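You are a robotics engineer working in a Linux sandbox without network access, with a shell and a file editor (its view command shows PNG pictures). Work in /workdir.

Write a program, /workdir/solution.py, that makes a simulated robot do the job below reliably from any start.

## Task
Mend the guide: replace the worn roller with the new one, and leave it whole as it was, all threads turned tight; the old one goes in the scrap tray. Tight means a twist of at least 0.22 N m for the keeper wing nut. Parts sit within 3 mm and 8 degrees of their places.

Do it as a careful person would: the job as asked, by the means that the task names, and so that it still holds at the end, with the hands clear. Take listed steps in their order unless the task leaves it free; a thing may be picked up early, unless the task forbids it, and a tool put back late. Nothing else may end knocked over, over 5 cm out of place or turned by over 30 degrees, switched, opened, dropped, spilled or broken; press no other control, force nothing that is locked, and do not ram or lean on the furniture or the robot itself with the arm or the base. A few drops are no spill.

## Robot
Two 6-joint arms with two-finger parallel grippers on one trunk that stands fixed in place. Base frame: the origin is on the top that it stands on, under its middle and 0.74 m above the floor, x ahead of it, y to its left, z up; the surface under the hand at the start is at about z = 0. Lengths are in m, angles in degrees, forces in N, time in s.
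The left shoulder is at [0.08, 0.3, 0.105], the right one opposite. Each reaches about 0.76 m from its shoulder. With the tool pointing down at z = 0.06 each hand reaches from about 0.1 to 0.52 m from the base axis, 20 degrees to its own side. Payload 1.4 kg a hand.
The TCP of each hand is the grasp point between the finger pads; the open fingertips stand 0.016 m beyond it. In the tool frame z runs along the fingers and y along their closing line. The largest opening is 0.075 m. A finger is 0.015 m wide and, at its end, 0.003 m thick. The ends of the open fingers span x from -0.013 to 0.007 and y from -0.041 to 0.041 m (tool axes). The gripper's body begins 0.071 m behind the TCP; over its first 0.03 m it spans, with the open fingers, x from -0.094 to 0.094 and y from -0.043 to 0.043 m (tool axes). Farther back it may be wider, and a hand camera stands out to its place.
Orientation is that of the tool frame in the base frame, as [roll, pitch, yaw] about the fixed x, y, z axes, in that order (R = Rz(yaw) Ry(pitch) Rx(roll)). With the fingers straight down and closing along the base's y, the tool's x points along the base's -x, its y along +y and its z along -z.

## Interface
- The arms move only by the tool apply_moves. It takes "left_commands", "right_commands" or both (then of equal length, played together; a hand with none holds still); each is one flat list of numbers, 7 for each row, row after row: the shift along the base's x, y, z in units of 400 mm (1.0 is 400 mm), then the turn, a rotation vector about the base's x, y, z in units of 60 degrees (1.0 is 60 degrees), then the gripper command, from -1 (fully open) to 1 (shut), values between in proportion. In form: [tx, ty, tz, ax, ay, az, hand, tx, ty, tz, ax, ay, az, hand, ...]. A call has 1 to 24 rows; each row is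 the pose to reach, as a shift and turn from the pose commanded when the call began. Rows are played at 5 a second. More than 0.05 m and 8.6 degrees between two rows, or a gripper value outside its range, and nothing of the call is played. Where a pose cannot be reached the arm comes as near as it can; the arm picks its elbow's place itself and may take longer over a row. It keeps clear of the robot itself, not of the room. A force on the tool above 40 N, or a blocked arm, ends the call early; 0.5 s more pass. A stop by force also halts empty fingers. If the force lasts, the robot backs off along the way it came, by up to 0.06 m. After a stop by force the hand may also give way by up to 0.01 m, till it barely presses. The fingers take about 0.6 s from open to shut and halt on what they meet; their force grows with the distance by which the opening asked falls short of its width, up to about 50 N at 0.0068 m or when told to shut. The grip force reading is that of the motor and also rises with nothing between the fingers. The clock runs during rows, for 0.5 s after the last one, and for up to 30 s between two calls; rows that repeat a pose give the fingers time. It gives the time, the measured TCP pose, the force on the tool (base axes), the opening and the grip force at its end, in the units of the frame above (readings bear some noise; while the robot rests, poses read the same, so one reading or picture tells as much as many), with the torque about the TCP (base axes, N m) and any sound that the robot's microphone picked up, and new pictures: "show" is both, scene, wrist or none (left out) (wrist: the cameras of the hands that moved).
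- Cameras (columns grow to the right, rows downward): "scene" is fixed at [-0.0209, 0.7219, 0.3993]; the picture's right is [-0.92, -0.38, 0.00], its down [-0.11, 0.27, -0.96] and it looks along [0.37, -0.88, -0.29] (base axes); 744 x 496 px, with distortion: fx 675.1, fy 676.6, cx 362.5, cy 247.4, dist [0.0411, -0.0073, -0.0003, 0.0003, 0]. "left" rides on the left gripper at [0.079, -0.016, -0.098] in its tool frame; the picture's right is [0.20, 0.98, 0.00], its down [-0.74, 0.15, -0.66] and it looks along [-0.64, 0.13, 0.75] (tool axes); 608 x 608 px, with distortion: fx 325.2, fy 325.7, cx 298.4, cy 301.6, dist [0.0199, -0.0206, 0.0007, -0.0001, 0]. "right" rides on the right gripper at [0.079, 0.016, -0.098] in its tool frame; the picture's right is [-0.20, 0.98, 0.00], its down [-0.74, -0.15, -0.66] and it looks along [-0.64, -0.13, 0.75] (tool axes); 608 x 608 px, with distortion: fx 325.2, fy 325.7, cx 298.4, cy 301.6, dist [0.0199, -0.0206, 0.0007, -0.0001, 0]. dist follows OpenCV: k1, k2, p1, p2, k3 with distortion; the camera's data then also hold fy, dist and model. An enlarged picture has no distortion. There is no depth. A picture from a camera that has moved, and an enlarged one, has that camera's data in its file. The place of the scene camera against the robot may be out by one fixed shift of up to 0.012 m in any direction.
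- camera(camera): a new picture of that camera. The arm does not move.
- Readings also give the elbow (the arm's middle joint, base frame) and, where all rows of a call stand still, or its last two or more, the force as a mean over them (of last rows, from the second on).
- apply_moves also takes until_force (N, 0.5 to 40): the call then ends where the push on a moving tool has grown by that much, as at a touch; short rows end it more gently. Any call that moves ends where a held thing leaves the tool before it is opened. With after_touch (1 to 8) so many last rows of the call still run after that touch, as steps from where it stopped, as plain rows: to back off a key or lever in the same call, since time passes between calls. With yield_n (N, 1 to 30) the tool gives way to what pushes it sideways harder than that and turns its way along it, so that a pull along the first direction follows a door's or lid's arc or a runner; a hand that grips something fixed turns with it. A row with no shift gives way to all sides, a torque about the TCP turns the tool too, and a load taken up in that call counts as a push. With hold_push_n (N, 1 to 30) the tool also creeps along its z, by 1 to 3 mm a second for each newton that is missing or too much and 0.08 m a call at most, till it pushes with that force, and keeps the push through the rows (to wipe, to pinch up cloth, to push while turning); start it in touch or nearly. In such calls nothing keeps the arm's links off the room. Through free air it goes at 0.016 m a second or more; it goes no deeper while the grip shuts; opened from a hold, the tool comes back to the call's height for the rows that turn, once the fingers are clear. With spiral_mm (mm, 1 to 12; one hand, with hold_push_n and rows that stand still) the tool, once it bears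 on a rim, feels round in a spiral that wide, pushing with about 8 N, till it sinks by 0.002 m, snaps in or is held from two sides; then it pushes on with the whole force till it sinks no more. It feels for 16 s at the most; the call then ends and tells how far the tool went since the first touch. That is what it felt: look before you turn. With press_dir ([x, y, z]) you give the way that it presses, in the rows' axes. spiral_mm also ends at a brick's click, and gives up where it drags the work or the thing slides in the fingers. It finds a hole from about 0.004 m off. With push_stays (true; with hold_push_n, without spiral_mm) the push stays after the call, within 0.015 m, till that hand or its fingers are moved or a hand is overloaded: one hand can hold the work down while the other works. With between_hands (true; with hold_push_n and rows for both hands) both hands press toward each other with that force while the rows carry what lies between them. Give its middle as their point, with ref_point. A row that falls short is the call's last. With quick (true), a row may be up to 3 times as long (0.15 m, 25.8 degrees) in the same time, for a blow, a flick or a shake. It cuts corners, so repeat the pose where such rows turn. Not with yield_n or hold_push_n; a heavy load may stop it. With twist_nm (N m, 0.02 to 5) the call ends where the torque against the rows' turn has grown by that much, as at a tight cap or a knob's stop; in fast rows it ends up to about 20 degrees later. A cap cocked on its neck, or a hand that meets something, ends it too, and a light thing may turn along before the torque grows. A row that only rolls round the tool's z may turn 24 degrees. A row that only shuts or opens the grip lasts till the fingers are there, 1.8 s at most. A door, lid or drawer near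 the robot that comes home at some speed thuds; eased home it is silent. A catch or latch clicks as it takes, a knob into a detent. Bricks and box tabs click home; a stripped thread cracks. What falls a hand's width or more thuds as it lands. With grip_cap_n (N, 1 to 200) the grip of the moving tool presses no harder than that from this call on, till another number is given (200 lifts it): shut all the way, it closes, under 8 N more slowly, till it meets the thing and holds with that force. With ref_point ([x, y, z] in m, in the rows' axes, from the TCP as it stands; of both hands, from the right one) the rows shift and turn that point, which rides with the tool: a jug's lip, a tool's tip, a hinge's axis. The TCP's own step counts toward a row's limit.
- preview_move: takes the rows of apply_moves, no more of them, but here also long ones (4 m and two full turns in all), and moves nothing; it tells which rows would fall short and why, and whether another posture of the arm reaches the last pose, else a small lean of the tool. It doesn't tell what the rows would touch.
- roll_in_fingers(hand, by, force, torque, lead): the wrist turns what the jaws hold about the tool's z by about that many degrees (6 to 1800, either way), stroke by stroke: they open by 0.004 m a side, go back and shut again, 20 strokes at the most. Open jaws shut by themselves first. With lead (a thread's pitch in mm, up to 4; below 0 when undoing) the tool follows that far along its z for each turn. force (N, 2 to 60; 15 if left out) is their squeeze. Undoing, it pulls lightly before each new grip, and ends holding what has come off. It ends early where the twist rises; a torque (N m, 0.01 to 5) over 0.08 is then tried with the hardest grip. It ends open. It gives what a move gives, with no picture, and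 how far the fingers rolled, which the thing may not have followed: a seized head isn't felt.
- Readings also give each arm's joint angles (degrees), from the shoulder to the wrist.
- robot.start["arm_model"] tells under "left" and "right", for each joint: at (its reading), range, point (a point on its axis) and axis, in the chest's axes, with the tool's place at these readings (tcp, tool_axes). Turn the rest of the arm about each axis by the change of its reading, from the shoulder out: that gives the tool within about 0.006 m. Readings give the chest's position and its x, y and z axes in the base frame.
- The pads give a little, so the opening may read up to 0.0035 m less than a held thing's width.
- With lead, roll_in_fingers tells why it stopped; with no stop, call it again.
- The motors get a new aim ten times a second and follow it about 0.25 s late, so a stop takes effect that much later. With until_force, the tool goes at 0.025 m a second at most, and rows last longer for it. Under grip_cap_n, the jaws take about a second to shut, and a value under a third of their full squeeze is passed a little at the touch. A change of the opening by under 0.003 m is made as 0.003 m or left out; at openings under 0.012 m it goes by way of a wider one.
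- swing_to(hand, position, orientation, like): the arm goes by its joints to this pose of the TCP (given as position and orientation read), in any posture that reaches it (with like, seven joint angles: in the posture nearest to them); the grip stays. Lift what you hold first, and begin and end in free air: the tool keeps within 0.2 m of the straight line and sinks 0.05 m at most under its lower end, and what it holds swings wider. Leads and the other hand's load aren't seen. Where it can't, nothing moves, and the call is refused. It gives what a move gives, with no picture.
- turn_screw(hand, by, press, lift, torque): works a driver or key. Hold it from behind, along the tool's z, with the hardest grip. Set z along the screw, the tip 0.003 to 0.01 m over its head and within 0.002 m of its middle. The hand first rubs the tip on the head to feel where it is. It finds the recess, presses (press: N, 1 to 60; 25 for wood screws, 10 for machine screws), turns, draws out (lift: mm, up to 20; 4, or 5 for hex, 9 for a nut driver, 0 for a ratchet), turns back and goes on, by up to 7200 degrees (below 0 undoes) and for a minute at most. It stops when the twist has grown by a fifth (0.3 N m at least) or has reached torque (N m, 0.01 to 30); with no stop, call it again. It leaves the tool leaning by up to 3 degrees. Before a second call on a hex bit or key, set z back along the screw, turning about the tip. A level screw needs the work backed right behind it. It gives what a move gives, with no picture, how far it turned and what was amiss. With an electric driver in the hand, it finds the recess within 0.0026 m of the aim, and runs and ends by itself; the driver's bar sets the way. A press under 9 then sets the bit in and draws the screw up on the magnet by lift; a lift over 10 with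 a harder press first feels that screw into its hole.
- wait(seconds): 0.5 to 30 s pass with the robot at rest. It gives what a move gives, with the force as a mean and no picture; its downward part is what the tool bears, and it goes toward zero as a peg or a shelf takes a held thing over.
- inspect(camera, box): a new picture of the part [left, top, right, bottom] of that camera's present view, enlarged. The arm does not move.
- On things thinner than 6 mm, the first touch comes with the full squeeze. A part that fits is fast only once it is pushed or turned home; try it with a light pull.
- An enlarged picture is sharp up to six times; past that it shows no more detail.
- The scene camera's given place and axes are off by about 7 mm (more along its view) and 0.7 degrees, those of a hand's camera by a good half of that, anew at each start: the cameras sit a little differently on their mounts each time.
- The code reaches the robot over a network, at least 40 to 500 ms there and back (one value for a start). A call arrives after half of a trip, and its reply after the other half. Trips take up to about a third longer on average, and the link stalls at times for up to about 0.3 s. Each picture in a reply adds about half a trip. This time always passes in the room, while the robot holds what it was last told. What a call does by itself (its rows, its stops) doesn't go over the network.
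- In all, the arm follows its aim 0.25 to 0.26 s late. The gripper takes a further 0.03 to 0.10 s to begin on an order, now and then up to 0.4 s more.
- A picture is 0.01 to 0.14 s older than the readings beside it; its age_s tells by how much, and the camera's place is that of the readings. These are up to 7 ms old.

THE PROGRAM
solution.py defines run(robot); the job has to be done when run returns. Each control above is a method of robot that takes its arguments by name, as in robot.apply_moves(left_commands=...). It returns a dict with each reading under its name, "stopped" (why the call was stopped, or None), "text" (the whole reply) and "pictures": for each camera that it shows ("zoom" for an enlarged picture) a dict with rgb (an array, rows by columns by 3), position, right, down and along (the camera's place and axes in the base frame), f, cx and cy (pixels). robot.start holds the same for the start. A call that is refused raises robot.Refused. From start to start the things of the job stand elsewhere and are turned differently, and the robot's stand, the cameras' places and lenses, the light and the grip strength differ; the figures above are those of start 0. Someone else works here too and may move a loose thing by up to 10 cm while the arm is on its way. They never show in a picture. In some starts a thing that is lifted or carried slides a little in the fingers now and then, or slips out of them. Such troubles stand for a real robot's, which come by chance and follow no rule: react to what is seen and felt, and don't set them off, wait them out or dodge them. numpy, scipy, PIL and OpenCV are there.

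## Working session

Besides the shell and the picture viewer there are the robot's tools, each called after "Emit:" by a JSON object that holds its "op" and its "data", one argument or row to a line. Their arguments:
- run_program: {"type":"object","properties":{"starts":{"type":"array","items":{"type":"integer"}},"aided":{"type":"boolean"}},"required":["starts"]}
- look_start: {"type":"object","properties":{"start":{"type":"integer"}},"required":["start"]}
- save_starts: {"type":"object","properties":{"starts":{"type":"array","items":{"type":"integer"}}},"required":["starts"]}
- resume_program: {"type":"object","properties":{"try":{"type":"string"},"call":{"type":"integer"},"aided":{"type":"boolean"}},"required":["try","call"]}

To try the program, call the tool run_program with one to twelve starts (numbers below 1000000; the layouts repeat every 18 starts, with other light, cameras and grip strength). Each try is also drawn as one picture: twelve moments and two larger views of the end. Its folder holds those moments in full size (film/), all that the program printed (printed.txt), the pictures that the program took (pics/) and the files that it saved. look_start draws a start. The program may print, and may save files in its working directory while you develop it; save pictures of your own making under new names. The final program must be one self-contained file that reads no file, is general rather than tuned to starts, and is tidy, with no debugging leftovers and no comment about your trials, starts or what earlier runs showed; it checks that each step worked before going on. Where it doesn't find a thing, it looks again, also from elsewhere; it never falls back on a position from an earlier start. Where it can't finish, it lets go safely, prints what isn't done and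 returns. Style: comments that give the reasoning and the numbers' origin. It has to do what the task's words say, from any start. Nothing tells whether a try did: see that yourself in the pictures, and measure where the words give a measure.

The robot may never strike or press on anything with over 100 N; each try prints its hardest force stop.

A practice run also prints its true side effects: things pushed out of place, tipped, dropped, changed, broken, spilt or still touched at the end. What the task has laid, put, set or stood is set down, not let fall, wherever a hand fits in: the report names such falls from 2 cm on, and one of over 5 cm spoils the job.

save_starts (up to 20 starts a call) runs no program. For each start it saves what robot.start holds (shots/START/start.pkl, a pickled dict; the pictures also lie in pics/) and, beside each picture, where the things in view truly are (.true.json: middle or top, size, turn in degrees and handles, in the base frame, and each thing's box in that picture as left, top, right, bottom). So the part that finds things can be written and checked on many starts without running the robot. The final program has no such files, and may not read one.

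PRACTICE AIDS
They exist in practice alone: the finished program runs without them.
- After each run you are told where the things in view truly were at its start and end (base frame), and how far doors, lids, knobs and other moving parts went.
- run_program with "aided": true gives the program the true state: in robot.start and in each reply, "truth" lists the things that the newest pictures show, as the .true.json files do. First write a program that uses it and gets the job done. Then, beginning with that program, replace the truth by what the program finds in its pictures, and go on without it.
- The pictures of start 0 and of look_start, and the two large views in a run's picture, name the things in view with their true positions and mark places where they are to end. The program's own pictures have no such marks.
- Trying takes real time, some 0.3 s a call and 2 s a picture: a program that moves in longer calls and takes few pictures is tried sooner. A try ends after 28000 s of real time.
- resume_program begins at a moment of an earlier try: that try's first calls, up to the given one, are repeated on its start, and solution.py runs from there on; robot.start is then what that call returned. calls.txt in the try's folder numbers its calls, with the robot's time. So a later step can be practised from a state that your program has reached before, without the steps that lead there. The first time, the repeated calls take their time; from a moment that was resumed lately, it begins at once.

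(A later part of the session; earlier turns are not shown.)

View /tmp/m.png

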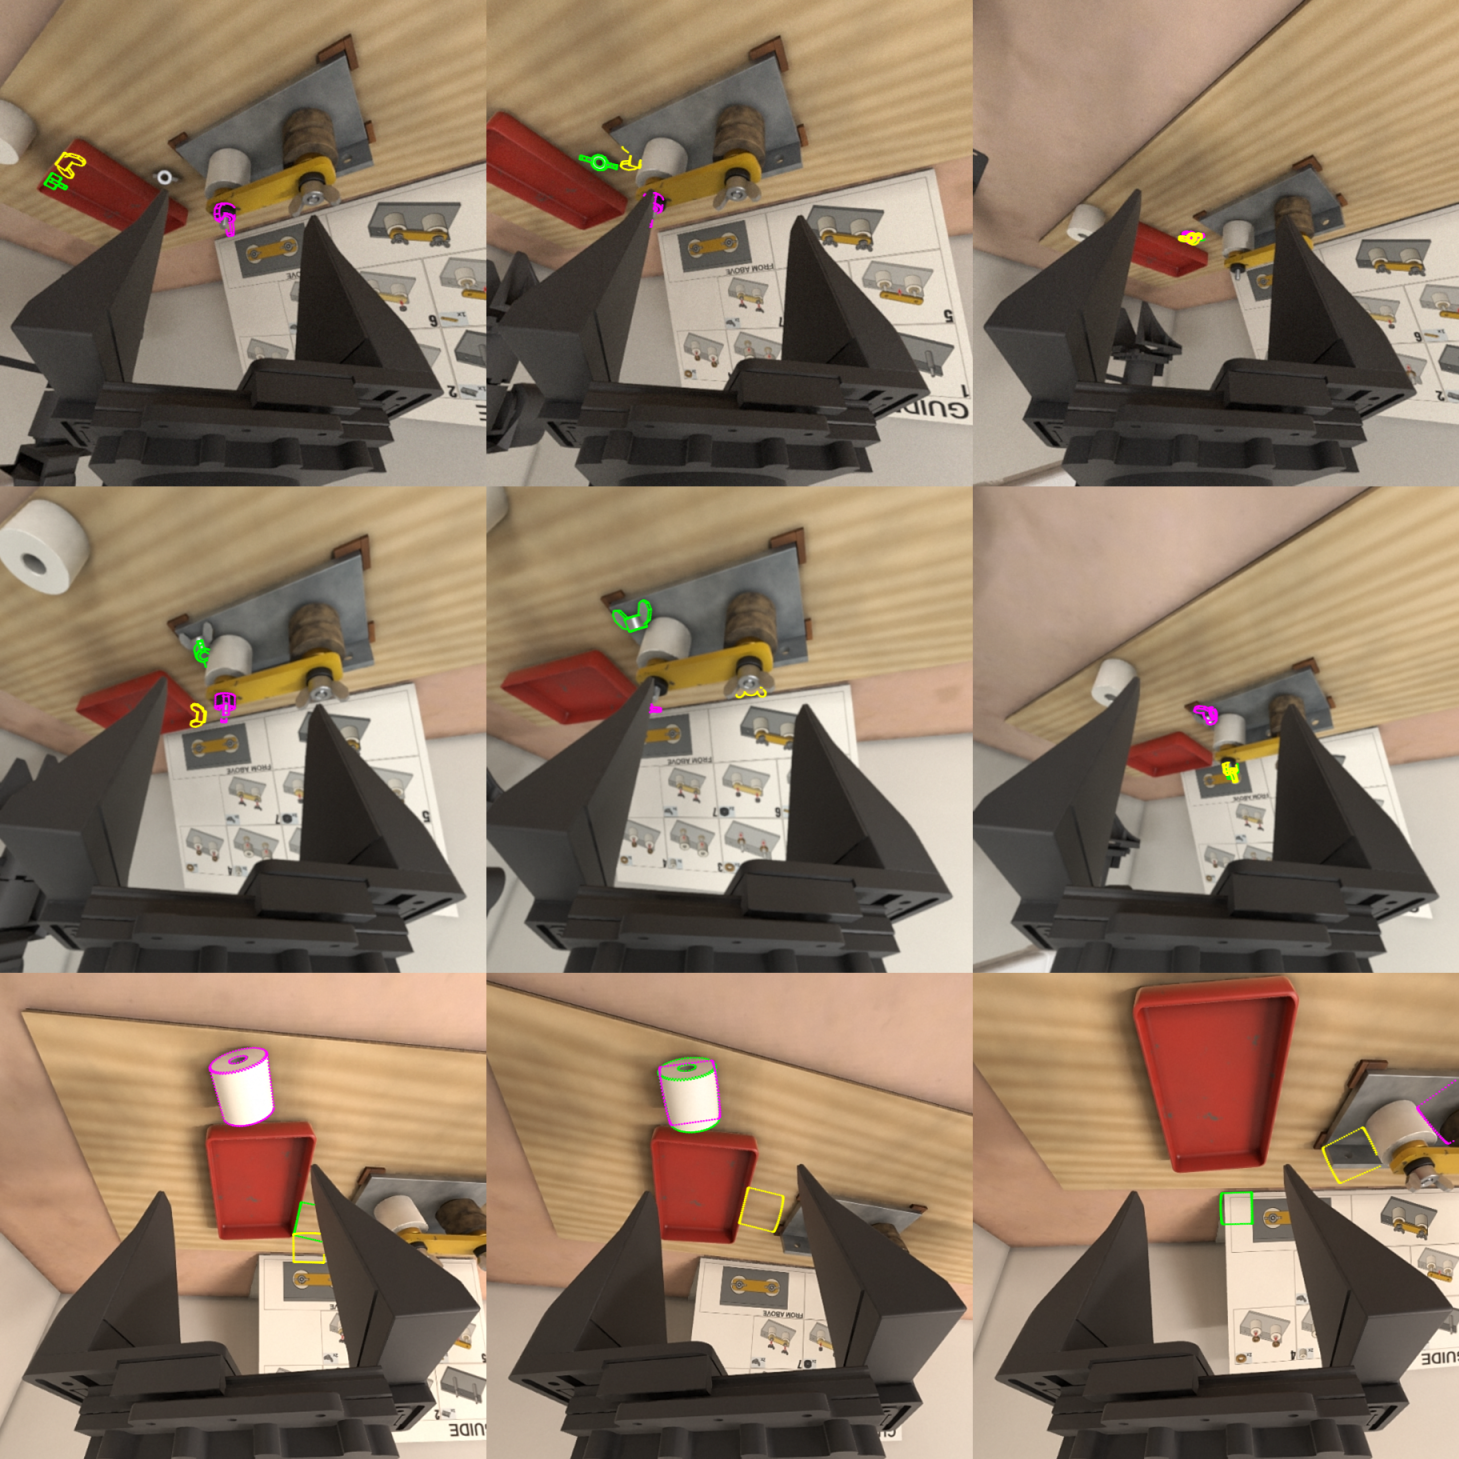

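```bash
cd /workdir && wc -l src/*.py dev/*.py
```

```text
    90 src/10_geometry.py
   165 src/20_shapes.py
   209 src/30_vision.py
   109 src/40_arm.py
   242 src/50_hand.py
   684 src/60_job.py
    49 dev/base.py
    17 dev/e1.py
    36 dev/e2.py
    17 dev/e3.py
    19 dev/e4.py
   107 dev/harness.py
    41 dev/hooks.py
    38 dev/kin.py
    72 dev/mock.py
     8 dev/mont.py
    17 dev/p1.py
    12 dev/p2.py
    16 dev/replay.py
    13 dev/tools.py
   169 dev/vis.py
    26 dev/x1.py
    57 dev/x2.py
    30 dev/x3.py
    18 dev/x4.py
    22 dev/x_common.py
  2283 total
```

```bash
cd /workdir && cat src/10_geometry.py src/20_shapes.py
```

```text
import itertools
from functools import partial

import cv2
import numpy as np
from scipy.spatial import ConvexHull
from scipy.spatial.transform import Rotation

MM = 0.001
DEG = np.pi / 180
UP = np.array([0.0, 0.0, 1.0])


# ---------------------------------------------------------------- geometry
# Poses are 4 x 4 matrices. A twist is a shift followed by a rotation vector.

def pose(position=(0, 0, 0), rotation=None):
    T = np.eye(4)
    T[:3, 3] = position
    if rotation is not None:
        T[:3, :3] = rotation
    return T


def inverse(T):
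    return pose(-T[:3, :3].T @ T[:3, 3], T[:3, :3].T)


def carry(T, points):
    return np.asarray(points) @ T[:3, :3].T + T[:3, 3]


def rot(vector):
    return Rotation.from_rotvec(vector).as_matrix()


def rotvec(R):
    return Rotation.from_matrix(R).as_rotvec()


def yawed(angle):
    return rot(UP * angle)


def unit(v):
    return v / np.linalg.norm(v, axis=-1, keepdims=True)


def wrap(angle, period=2 * np.pi):
    return (angle + period / 2) % period - period / 2


def at(x=0, y=0, z=0, yaw=0):
    """A level pose, from millimetres."""
    return pose(np.array([x, y, z]) * MM, yawed(yaw))


def shifted(T, shift):
    return pose(T[:3, 3] + shift, T[:3, :3])


def raised(T, height):
    return shifted(T, UP * height)


def turned(T, vector, centre):
    R = rot(vector)
    return pose(centre - R @ centre, R) @ T


def twist(start, end):
    return np.r_[end[:3, 3] - start[:3, 3], rotvec(end[:3, :3] @ start[:3, :3].T)]


def twisted(T, step):
    return pose(T[:3, 3] + step[:3], rot(step[3:]) @ T[:3, :3])


def heading(T):
    return np.arctan2(T[1, 0], T[0, 0])


def tilt(T):
    return np.arccos(np.clip(T[2, 2], -1, 1))


def spread(a, b, step):
    count = max(1, round(abs(b - a) / step))
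    return a + (b - a) * (np.arange(count) + 0.5) / count


# ------------------------------------------------------------------ shapes

class Solid:
    """A convex piece of a part, which shows edges and hides what lies behind it.

    edges holds samples of [point, tangent, normal of one face, normal of the other];
    side is the (radius, bottom, top, step) of a round wall about the z axis.
    """

    def __init__(self, corners, edges=(), side=None):
        self.corners = np.asarray(corners)
        self.planes = np.unique(ConvexHull(corners).equations.round(7), axis=0)
        self.edges = np.concatenate([np.zeros((0, 4, 3)), *edges])
        self.side = side

    def outline(self, eye):
        """Points and tangents of the edges that face the eye."""
        sight = unit(eye - self.edges[:, 0])
        facing = np.einsum("ij,ikj->ik", sight, self.edges[:, 2:]).max(1) > 0.03
        points, tangents = [self.edges[facing, 0]], [self.edges[facing, 1]]
        distance = np.hypot(eye[0], eye[1])
        if self.side and distance > 1.05 * self.side[0]:
            radius, *span = self.side
            heights = spread(*span)[:, None] * UP
            for sign in (-1, 1):
                angle = np.arctan2(eye[1], eye[0]) + sign * np.arccos(radius / distance)
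                points.append(heights + [radius * np.cos(angle), radius * np.sin(angle), 0])
                tangents.append(np.tile(UP, (len(heights), 1)))
        return np.concatenate(points), np.concatenate(tangents)

    def clearance(self, points):
        """A lower bound of the points' distance from the solid."""
        return (points @ self.planes[:, :3].T + self.planes[:, 3]).max(-1)

    def hides(self, points, eye, margin):
        """Whether the line of sight to each point cuts the solid, grown by margin."""
        a = points @ self.planes[:, :3].T + self.planes[:, 3] - margin
        b = eye @ self.planes[:, :3].T + self.planes[:, 3] - margin
        cut = a / np.where(a == b, 1, a - b)
        enter = np.where(a > 0, np.where(b < 0, cut, 2), 0).max(1)
        leave = np.where(b > 0, np.where(a < 0, cut, -1), 1).min(1)
        return enter < leave


def circle(radius, z, faces, step, centre=(0, 0)):
    """Edge samples round the z axis; faces are two normals as (outward, upward)."""
    angle = spread(0, 2 * np.pi, step / radius)
    out = np.c_[np.cos(angle), np.sin(angle), 0 * angle]
    return np.stack([out * radius + [*centre, z], np.cross(UP, out),
                     *[out * r + UP * u for r, u in faces]], 1)


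def mouths(radius, height, step, centre=(0, 0)):
    """The two rims of a through hole."""
    return [circle(radius, z, [(0, way)] * 2, step, centre) for z, way in ((0, -1), (height, 1))]


def cylinder(radius, height, chamfer, bore=0, step=1.5):
    """From millimetres; bore is the radius of the hole's mouth."""
    r, h, c, bore, step = np.array([radius, height, chamfer, bore, step]) * MM
    profile = [(r - c, 0), (r, c), (r, h - c), (r - c, h)]
    faces = [(0, -1), (0.707, -0.707), (1, 0), (0.707, 0.707), (0, 1)]
    edges = [circle(*profile[i], faces[i:i + 2], step) for i in range(4)]
    if bore:
        edges += mouths(bore, h, step)
    corners = [(r * np.cos(a), r * np.sin(a), z) for a in spread(0, 2 * np.pi, 0.4) for z in (0, h)]
    return Solid(corners, edges, (r, c, h - c, step))


def prism(outline, bottom, top, step=3, rounded=False, more_edges=()):
    """From millimetres; the outline runs anticlockwise. Rounded corners show no edge."""
    outline, bottom, top, step = np.array(outline) * MM, bottom * MM, top * MM, step * MM
    outline = np.c_[outline, np.zeros(len(outline))]
    sides = np.roll(outline, -1, 0) - outline
    along = unit(sides)
    out = np.cross(along, UP)
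    edges = []
    for i, corner in enumerate(outline):
        for z, face in ((bottom, -UP), (top, UP)):
            edges += [[corner + along[i] * s + UP * z, along[i], out[i], face]
                      for s in spread(0, np.linalg.norm(sides[i]), step)]
        if not rounded:
            edges += [[corner + UP * z, UP, out[i - 1], out[i]] for z in spread(bottom, top, step)]
    return Solid(np.r_[outline + UP * bottom, outline + UP * top], [np.array(edges), *more_edges])


def block(x0, x1, y0, y1, bottom, top, step=4):
    return prism([(x0, y0), (x1, y0), (x1, y1), (x0, y1)], bottom, top, step)


def rounded_outline(half_x, half_y, radius):
    return [(sx * (half_x - radius) + radius * np.cos(a), sy * (half_y - radius) + radius * np.sin(a))
            for k, (sx, sy) in enumerate([(1, 1), (-1, 1), (-1, -1), (1, -1)])
            for a in np.linspace(k, k + 1, 5) * np.pi / 2]


def placed(T, body):
    """A body is a list of (solid, pose)."""
    return [(solid, T @ place) for solid, place in body]


# The world frame is the guide's own: its origin lies on the bench midway between the two
# posts, x points to the bracket's upright wall, y along the posts. All sizes are those of
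# the guide's parts; a part's origin is the middle of its underside.
BOARD = 10 * MM
POST_Y = 44 * MM
STUD_TOP = 113 * MM
WING = [(7.5, 2), (15, 5), (20, 13), (20, 19), (17, 22), (13, 21), (7.5, 12)]

BRACKET = [(block(-42, 52, -90, 90, 10, 22), at()), (block(44, 52, -90, 90, 22, 50), at())]
for _y in (-44, 44):
    BRACKET += [(cylinder(6, 62, 0.3, step=2), at(0, _y, 22)),
                (cylinder(4, 30, 1.2, step=1), at(0, _y, 83))]

WASHER = [(cylinder(13.9, 8, 0.65, 7), at())]
ROLLER = [(cylinder(23.1, 44, 0.65, 7, step=2.5), at())]
COLLAR = [(cylinder(11, 8, 0.65, 5), at())]
PLATE = [(prism(rounded_outline(62, 14, 8), 0, 8, 2.5, True,
                mouths(5 * MM, 8 * MM, 1.5 * MM, (POST_Y, 0))
                + mouths(5 * MM, 8 * MM, 1.5 * MM, (-POST_Y, 0))), at())]
NUT = [(cylinder(9, 12, 0.65, 4.95), at())] + [
    (prism(WING, -2.25, 2.25, 1.5), pose(rotation=yawed(a) @ rot([np.pi / 2, 0, 0]))) for a in (0, np.pi)]
# The tray is of one colour, so only its outer edges show; its floor and walls are bare solids.
TRAY = [(Solid(block(-80, 80, -50, 50, 0, 4).corners, [prism(rounded_outline(84, 54, 8), 0, 27, 4, True).edges]), at())]
TRAY += [(Solid(wall.corners), at(yaw=a))
         for wall in (block(-80, 80, 51, 54, 0, 27), block(81, 84, -50, 50, 0, 27)) for a in (0, np.pi)]
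# The guide stands in corner blocks on a board, and that on the bench.
GROUND = [(block(-175, 145, -430, 430, 0, 10, 100), at()), (block(-330, 145, -600, 600, -10, 0, 100), at())]

# One finger in the tool's axes, in millimetres, with y counted outward from its pad.
FINGER_TIP = [(-3.6, 0, 16), (7, 0, 15.5), (7.3, 2.9, 15), (-3.6, 2.9, 16)]
FINGER_KNEE = [(-30, 0, -11.5), (8, 0, -11.5), (6.8, 7.7, -11.5), (-30, 7.7, -11.5)]
FINGER_ROOT = [(-70, 1, -58), (10, 1, -58), (8, 25, -58), (-70, 25, -58)]
PAD_EDGES = [((7, 0, 15.5), (-3.6, 0, 16)), ((-3.6, 0, 16), (-17, 0, 2.4)),
             ((-17, 0, 2.4), (-47, 2.2, -29.5))]
BACK_EDGES = [((7.3, 2.9, 15), (6.8, 7.7, -11.5)), ((6.8, 7.7, -11.5), (7.5, 20, -43))]


def finger(side):
    """The finger on the tool's +y or -y side, as two convex pieces."""
    scale = np.array([1, side, 1]) * MM
    edges = []
    for lines, face in ((PAD_EDGES, [0, -side, 0]), (BACK_EDGES, [1, 0, 0])):
        for a, b in np.array(lines) * scale:
            edges += [[a + (b - a) * s, unit(b - a), face, face] for s in np.linspace(0.1, 0.9, 14)]
    return [Solid(np.array(FINGER_TIP + FINGER_KNEE) * scale, [np.array(edges)]),
            Solid(np.array(FINGER_KNEE + FINGER_ROOT) * scale)]


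FINGERS = {side: finger(side) for side in (-1, 1)}
PALM = Solid(np.array(list(itertools.product((-94, 14), (-60, 60), (-110, -58)))) * MM)


def fingers(gap):
    return [(solid, pose((0, side * gap / 2, 0))) for side in FINGERS for solid in FINGERS[side]]


def hull(gap):
    """Points all over the fingers, the gripper's body and the camera, in the tool's axes."""
    rings = np.array([FINGER_TIP, FINGER_KNEE, FINGER_ROOT])
    rings = np.concatenate([np.linspace(a, b, 6) for a, b in zip(rings, rings[1:])])
    one = np.linspace(rings, np.roll(rings, 1, 1), 4, endpoint=False).reshape(-1, 3) * MM + [0, gap / 2, 0]
    body = itertools.product(np.linspace(-94, 94, 11), np.linspace(-43, 43, 6), (-71, -101))
    return np.r_[one, one * [1, -1, 1], np.array(list(body)) * MM]
```

```bash
cd /workdir && cat src/30_vision.py
```

```text
# ------------------------------------------------------------------ vision
# Things are found by laying the edges of their known shapes on the edges of a picture.

BINS = 12
RANDOM = np.random.default_rng(0)


class View:
    """A picture without distortion. Points are in the camera's frame."""

    def __init__(self, picture):
        self.rgb = picture["rgb"]
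        self.size = np.array(self.rgb.shape[1::-1])
        self.focal = np.array([picture["f"], picture.get("fy", picture["f"])])
        self.centre = np.array([picture["cx"], picture["cy"]])
        if "dist" in picture:
            K = np.r_[np.c_[np.diag(self.focal), self.centre], [UP]]
            maps = cv2.initUndistortRectifyMap(K, np.array(picture["dist"], float), None, K,
                                               self.rgb.shape[1::-1], cv2.CV_32FC1)
            self.rgb = cv2.remap(self.rgb, *maps, cv2.INTER_CUBIC, borderMode=cv2.BORDER_REPLICATE)
        # On a log scale an edge is as strong in the shade as in the light.
        self.log = np.log(cv2.GaussianBlur(self.rgb.astype(np.float32), (0, 0), 0.7) + 20)
        self.distances = None

    def pixels(self, points):
        return points[..., :2] / np.maximum(points[..., 2:], 0.005) * self.focal + self.centre

    def rays(self, pixels):
        flat = (np.atleast_2d(pixels) - self.centre) / self.focal
        return np.c_[flat, np.ones(len(flat))]

    def inside(self, points):
        pixels = self.pixels(points)
        return (points[..., 2] > 0.02) & ((pixels > 4) & (pixels < self.size - 5)).all(-1)

    def sample(self, image, pixels):
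        x, y = np.moveaxis(pixels.astype(np.float32), -1, 0)
        return cv2.remap(image, x, y, cv2.INTER_LINEAR, borderMode=cv2.BORDER_REPLICATE)

    def edge_distances(self):
        """For each of BINS directions, every pixel's distance from an edge that runs that way."""
        if self.distances is None:
            image = cv2.GaussianBlur(self.log, (0, 0), 0.8)
            gx, gy = (cv2.Sobel(image, cv2.CV_32F, *order) / 8 for order in ((1, 0), (0, 1)))
            xx, yy, xy = (gx * gx).sum(2), (gy * gy).sum(2), (gx * gy).sum(2)
            angle = np.arctan2(2 * xy, xx - yy) / 2
            strength = 4000 * np.sqrt((xx + yy) / 2 + np.hypot((xx - yy) / 2, xy))
            edges = cv2.Canny((strength * np.cos(angle)).astype(np.int16),
                              (strength * np.sin(angle)).astype(np.int16), 80, 160, L2gradient=True)
            self.distances = np.stack([
                cv2.distanceTransform(
                    ((edges == 0) | (abs(wrap(angle - k * np.pi / BINS, np.pi)) > 17 * DEG))
                    .astype(np.uint8), cv2.DIST_L2, 3) for k in range(BINS)]).clip(0, 1000)
        return self.distances

    def agreement(self, points, tangents, motions, blur):
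        """How well the edge samples lie on like edges after each of many motions, 0 to 1."""
        turns = motions[:, :3, :3].transpose(0, 2, 1).astype(np.float32)
        points = points.astype(np.float32) @ turns + motions[:, None, :3, 3].astype(np.float32)
        tangents = tangents.astype(np.float32) @ turns
        run = tangents[..., :2] * points[..., 2:] - points[..., :2] * tangents[..., 2:]
        way = np.rint(np.arctan2(run[..., 0], -run[..., 1]) * BINS / np.pi).astype(int) % BINS
        pixels = np.rint(self.pixels(points)).astype(int)
        inside = ((pixels >= 0) & (pixels < self.size)).all(-1)
        distance = self.edge_distances()[way, pixels[..., 1] * inside, pixels[..., 0] * inside]
        return np.where(inside, 1 / (1 + (distance / blur) ** 2), 0.25).mean(1)

    def match(self, points, tangents, blur):
        """For each edge sample its normal, the way along it to the nearest edge, and a weight."""
        pixels = self.pixels(points)
        along = unit(self.pixels(points + 1e-4 * tangents) - pixels)
        normal = np.c_[along[:, 1], -along[:, 0]]
        reach = np.ceil(2.5 * blur) + 1
        steps = np.arange(-reach, reach + 0.1, 0.5)
        lines = pixels[:, None] + steps[:, None] * normal[:, None]
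        profile = sum(self.sample(self.log, lines + s * along[:, None]) for s in (-1.5, 0, 1.5)) / 3
        slope = np.linalg.norm(profile[:, 2:] - profile[:, :-2], axis=2)
        before, here, after, steps = slope[:, :-2], slope[:, 1:-1], slope[:, 2:], steps[2:-2]
        weight = ((here >= before) & (here > after)) * here ** 2 / (here ** 2 + 0.04 ** 2) \
            * np.exp(-0.5 * (steps / blur) ** 2)
        best = np.arange(len(points)), weight.argmax(1)
        bend = np.minimum(before[best] - 2 * here[best] + after[best], -1e-9)
        offset = steps[best[1]] + np.clip(0.25 * (before[best] - after[best]) / bend, -0.5, 0.5)
        return normal, offset, weight[best]


def unhidden(points, others, margin):
    seen = np.ones(len(points), bool)
    for solid, place in others:
        back = inverse(place)
        seen &= ~solid.hides(carry(back, points), back[:3, 3], margin)
    return seen


def visible_edges(body, others):
    """Edge samples of a body that the camera sees past its own pieces and the others."""
    points, tangents, owner = [], [], []
    for i, (solid, place) in enumerate(body):
        p, t = solid.outline(inverse(place)[:3, 3])
        points.append(carry(place, p))
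        tangents.append(t @ place[:3, :3].T)
        owner.append(np.full(len(p), i))
    points, tangents, owner = map(np.concatenate, (points, tangents, owner))
    seen = unhidden(points, others, -0.2 * MM)
    for i, piece in enumerate(body):
        seen &= unhidden(points, [piece], -0.2 * MM) | (owner == i)
    return points[seen], tangents[seen]


class Fit:
    """The pose of a body in the camera's frame, from one or more views taken at one place.

    guess is what is believed beforehand, and doubt its standard deviation as a twist along
    and about the axes of the pose pivot. score is the share of the body's edges that the
    last view confirms, and count is how many samples of them it could see.
    """

    def __init__(self, views, body, guess, pivot, doubt, others=(), seek=1000):
        self.body, self.guess, self.pivot, self.others = body, guess, pivot, others
        self.doubt = np.asarray(doubt, float)
        self.state = np.zeros(6)
        self.score, self.count, self.information = 0.0, 0, np.zeros((6, 6))
        if seek:
            self.seek(views[0], seek)
        for used in range(1, len(views) + 1):
            for blur in (3, 2, 1.4, 1):
                self.refine(views[:used], blur)
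        self.pose = self.motions(self.state[None])[0] @ guess

    def motions(self, states):
        steps = states * self.doubt
        local = np.tile(np.eye(4), (len(steps), 1, 1))
        local[:, :3, :3], local[:, :3, 3] = rot(steps[:, 3:]), steps[:, :3]
        return self.pivot @ local @ inverse(self.pivot)

    def edges(self):
        """The motion from the guess so far, and the edge samples that are visible after it."""
        motion = self.motions(self.state[None])[0]
        return motion, *visible_edges(placed(motion @ self.guess, self.body), self.others)

    def seek(self, view, count):
        """Narrow a cloud of random poses down to the best few, as the edges get sharper."""
        states = RANDOM.normal(size=(3 * count, 6))
        for turn in range(9):
            if turn % 3 == 0:
                motion, points, tangents = self.edges()
                some = RANDOM.permutation(np.flatnonzero(view.inside(points)))[:200]
                if len(some) < 10:
                    return
                back = inverse(motion)
                points, tangents = carry(back, points[some]), tangents[some] @ back[:3, :3].T
            scale = 0.72 ** turn
            merit = view.agreement(points, tangents, self.motions(states), max(1.5, 7 * scale))
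            best = states[np.argsort(0.002 * (states ** 2).sum(1) - merit)[:40]]
            states = np.r_[best, RANDOM.choice(best, count) + RANDOM.normal(size=(count, 6)) * 0.45 * scale]
            self.state = best[0]

    def refine(self, views, blur):
        """Gauss-Newton steps on the distances to the nearest edges."""
        first, all_points, all_tangents = self.edges()
        axes = self.pivot[:3, :3]
        for _ in range(3):
            motion = self.motions(self.state[None])[0]
            since = motion @ inverse(first)
            centre = carry(motion, self.pivot[:3, 3])
            information, pull = np.zeros((6, 6)), np.zeros(6)
            for view in views:
                inside = view.inside(carry(since, all_points))
                self.score, self.count = 0.0, inside.sum()
                if self.count < 10:
                    continue
                points = carry(since, all_points[inside])
                normal, offset, weight = view.match(points, all_tangents[inside] @ since[:3, :3].T, blur)
                across = normal * view.focal
                rate = np.c_[across, -(across * points[:, :2]).sum(1) / points[:, 2]] / points[:, 2:]
                J = np.c_[rate @ axes, np.cross(points - centre, rate) @ axes]
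                # Neighbouring samples err alike, so each counts as uncertain by twice the blur.
                information += J.T @ (J * weight[:, None]) / (2 * blur) ** 2
                pull += J.T @ (weight * offset) / (2 * blur) ** 2
                self.score = weight.mean()
            self.information = information
            self.state = self.state + np.linalg.solve(
                information * np.outer(self.doubt, self.doubt) + np.eye(6), pull * self.doubt - self.state)


def scan(view, camera, body, places, count):
    """Of many places in the world, the count best for a body that lie apart from each other.

    Places that stand alike and near each other show the same edges, so these are worked
    out once for each group.
    """
    places = inverse(camera) @ np.array(places)
    places = places[view.inside(places[:, :3, 3])]
    eyes = unit(np.einsum("nji,nj->ni", places[:, :3, :3], -places[:, :3, 3]))
    groups = np.unique(np.rint(eyes * 4), axis=0, return_inverse=True)[1].ravel()
    merit = np.zeros(len(places))
    for group in set(groups):
        members = np.flatnonzero(groups == group)
        middle = places[members[len(members) // 2]]
        points, tangents = visible_edges(placed(middle, body), ())
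        some = RANDOM.permutation(len(points))[:120]
        points, tangents = carry(inverse(middle), points[some]), tangents[some] @ middle[:3, :3]
        merit[members] = view.agreement(points, tangents, places[members], 3)
    best = []
    while len(best) < count and merit.any():
        best.append(camera @ places[merit.argmax()])
        merit[np.linalg.norm(places[:, :3, 3] - places[merit.argmax(), :3, 3], axis=1) < 15 * MM] = 0
    return best
```

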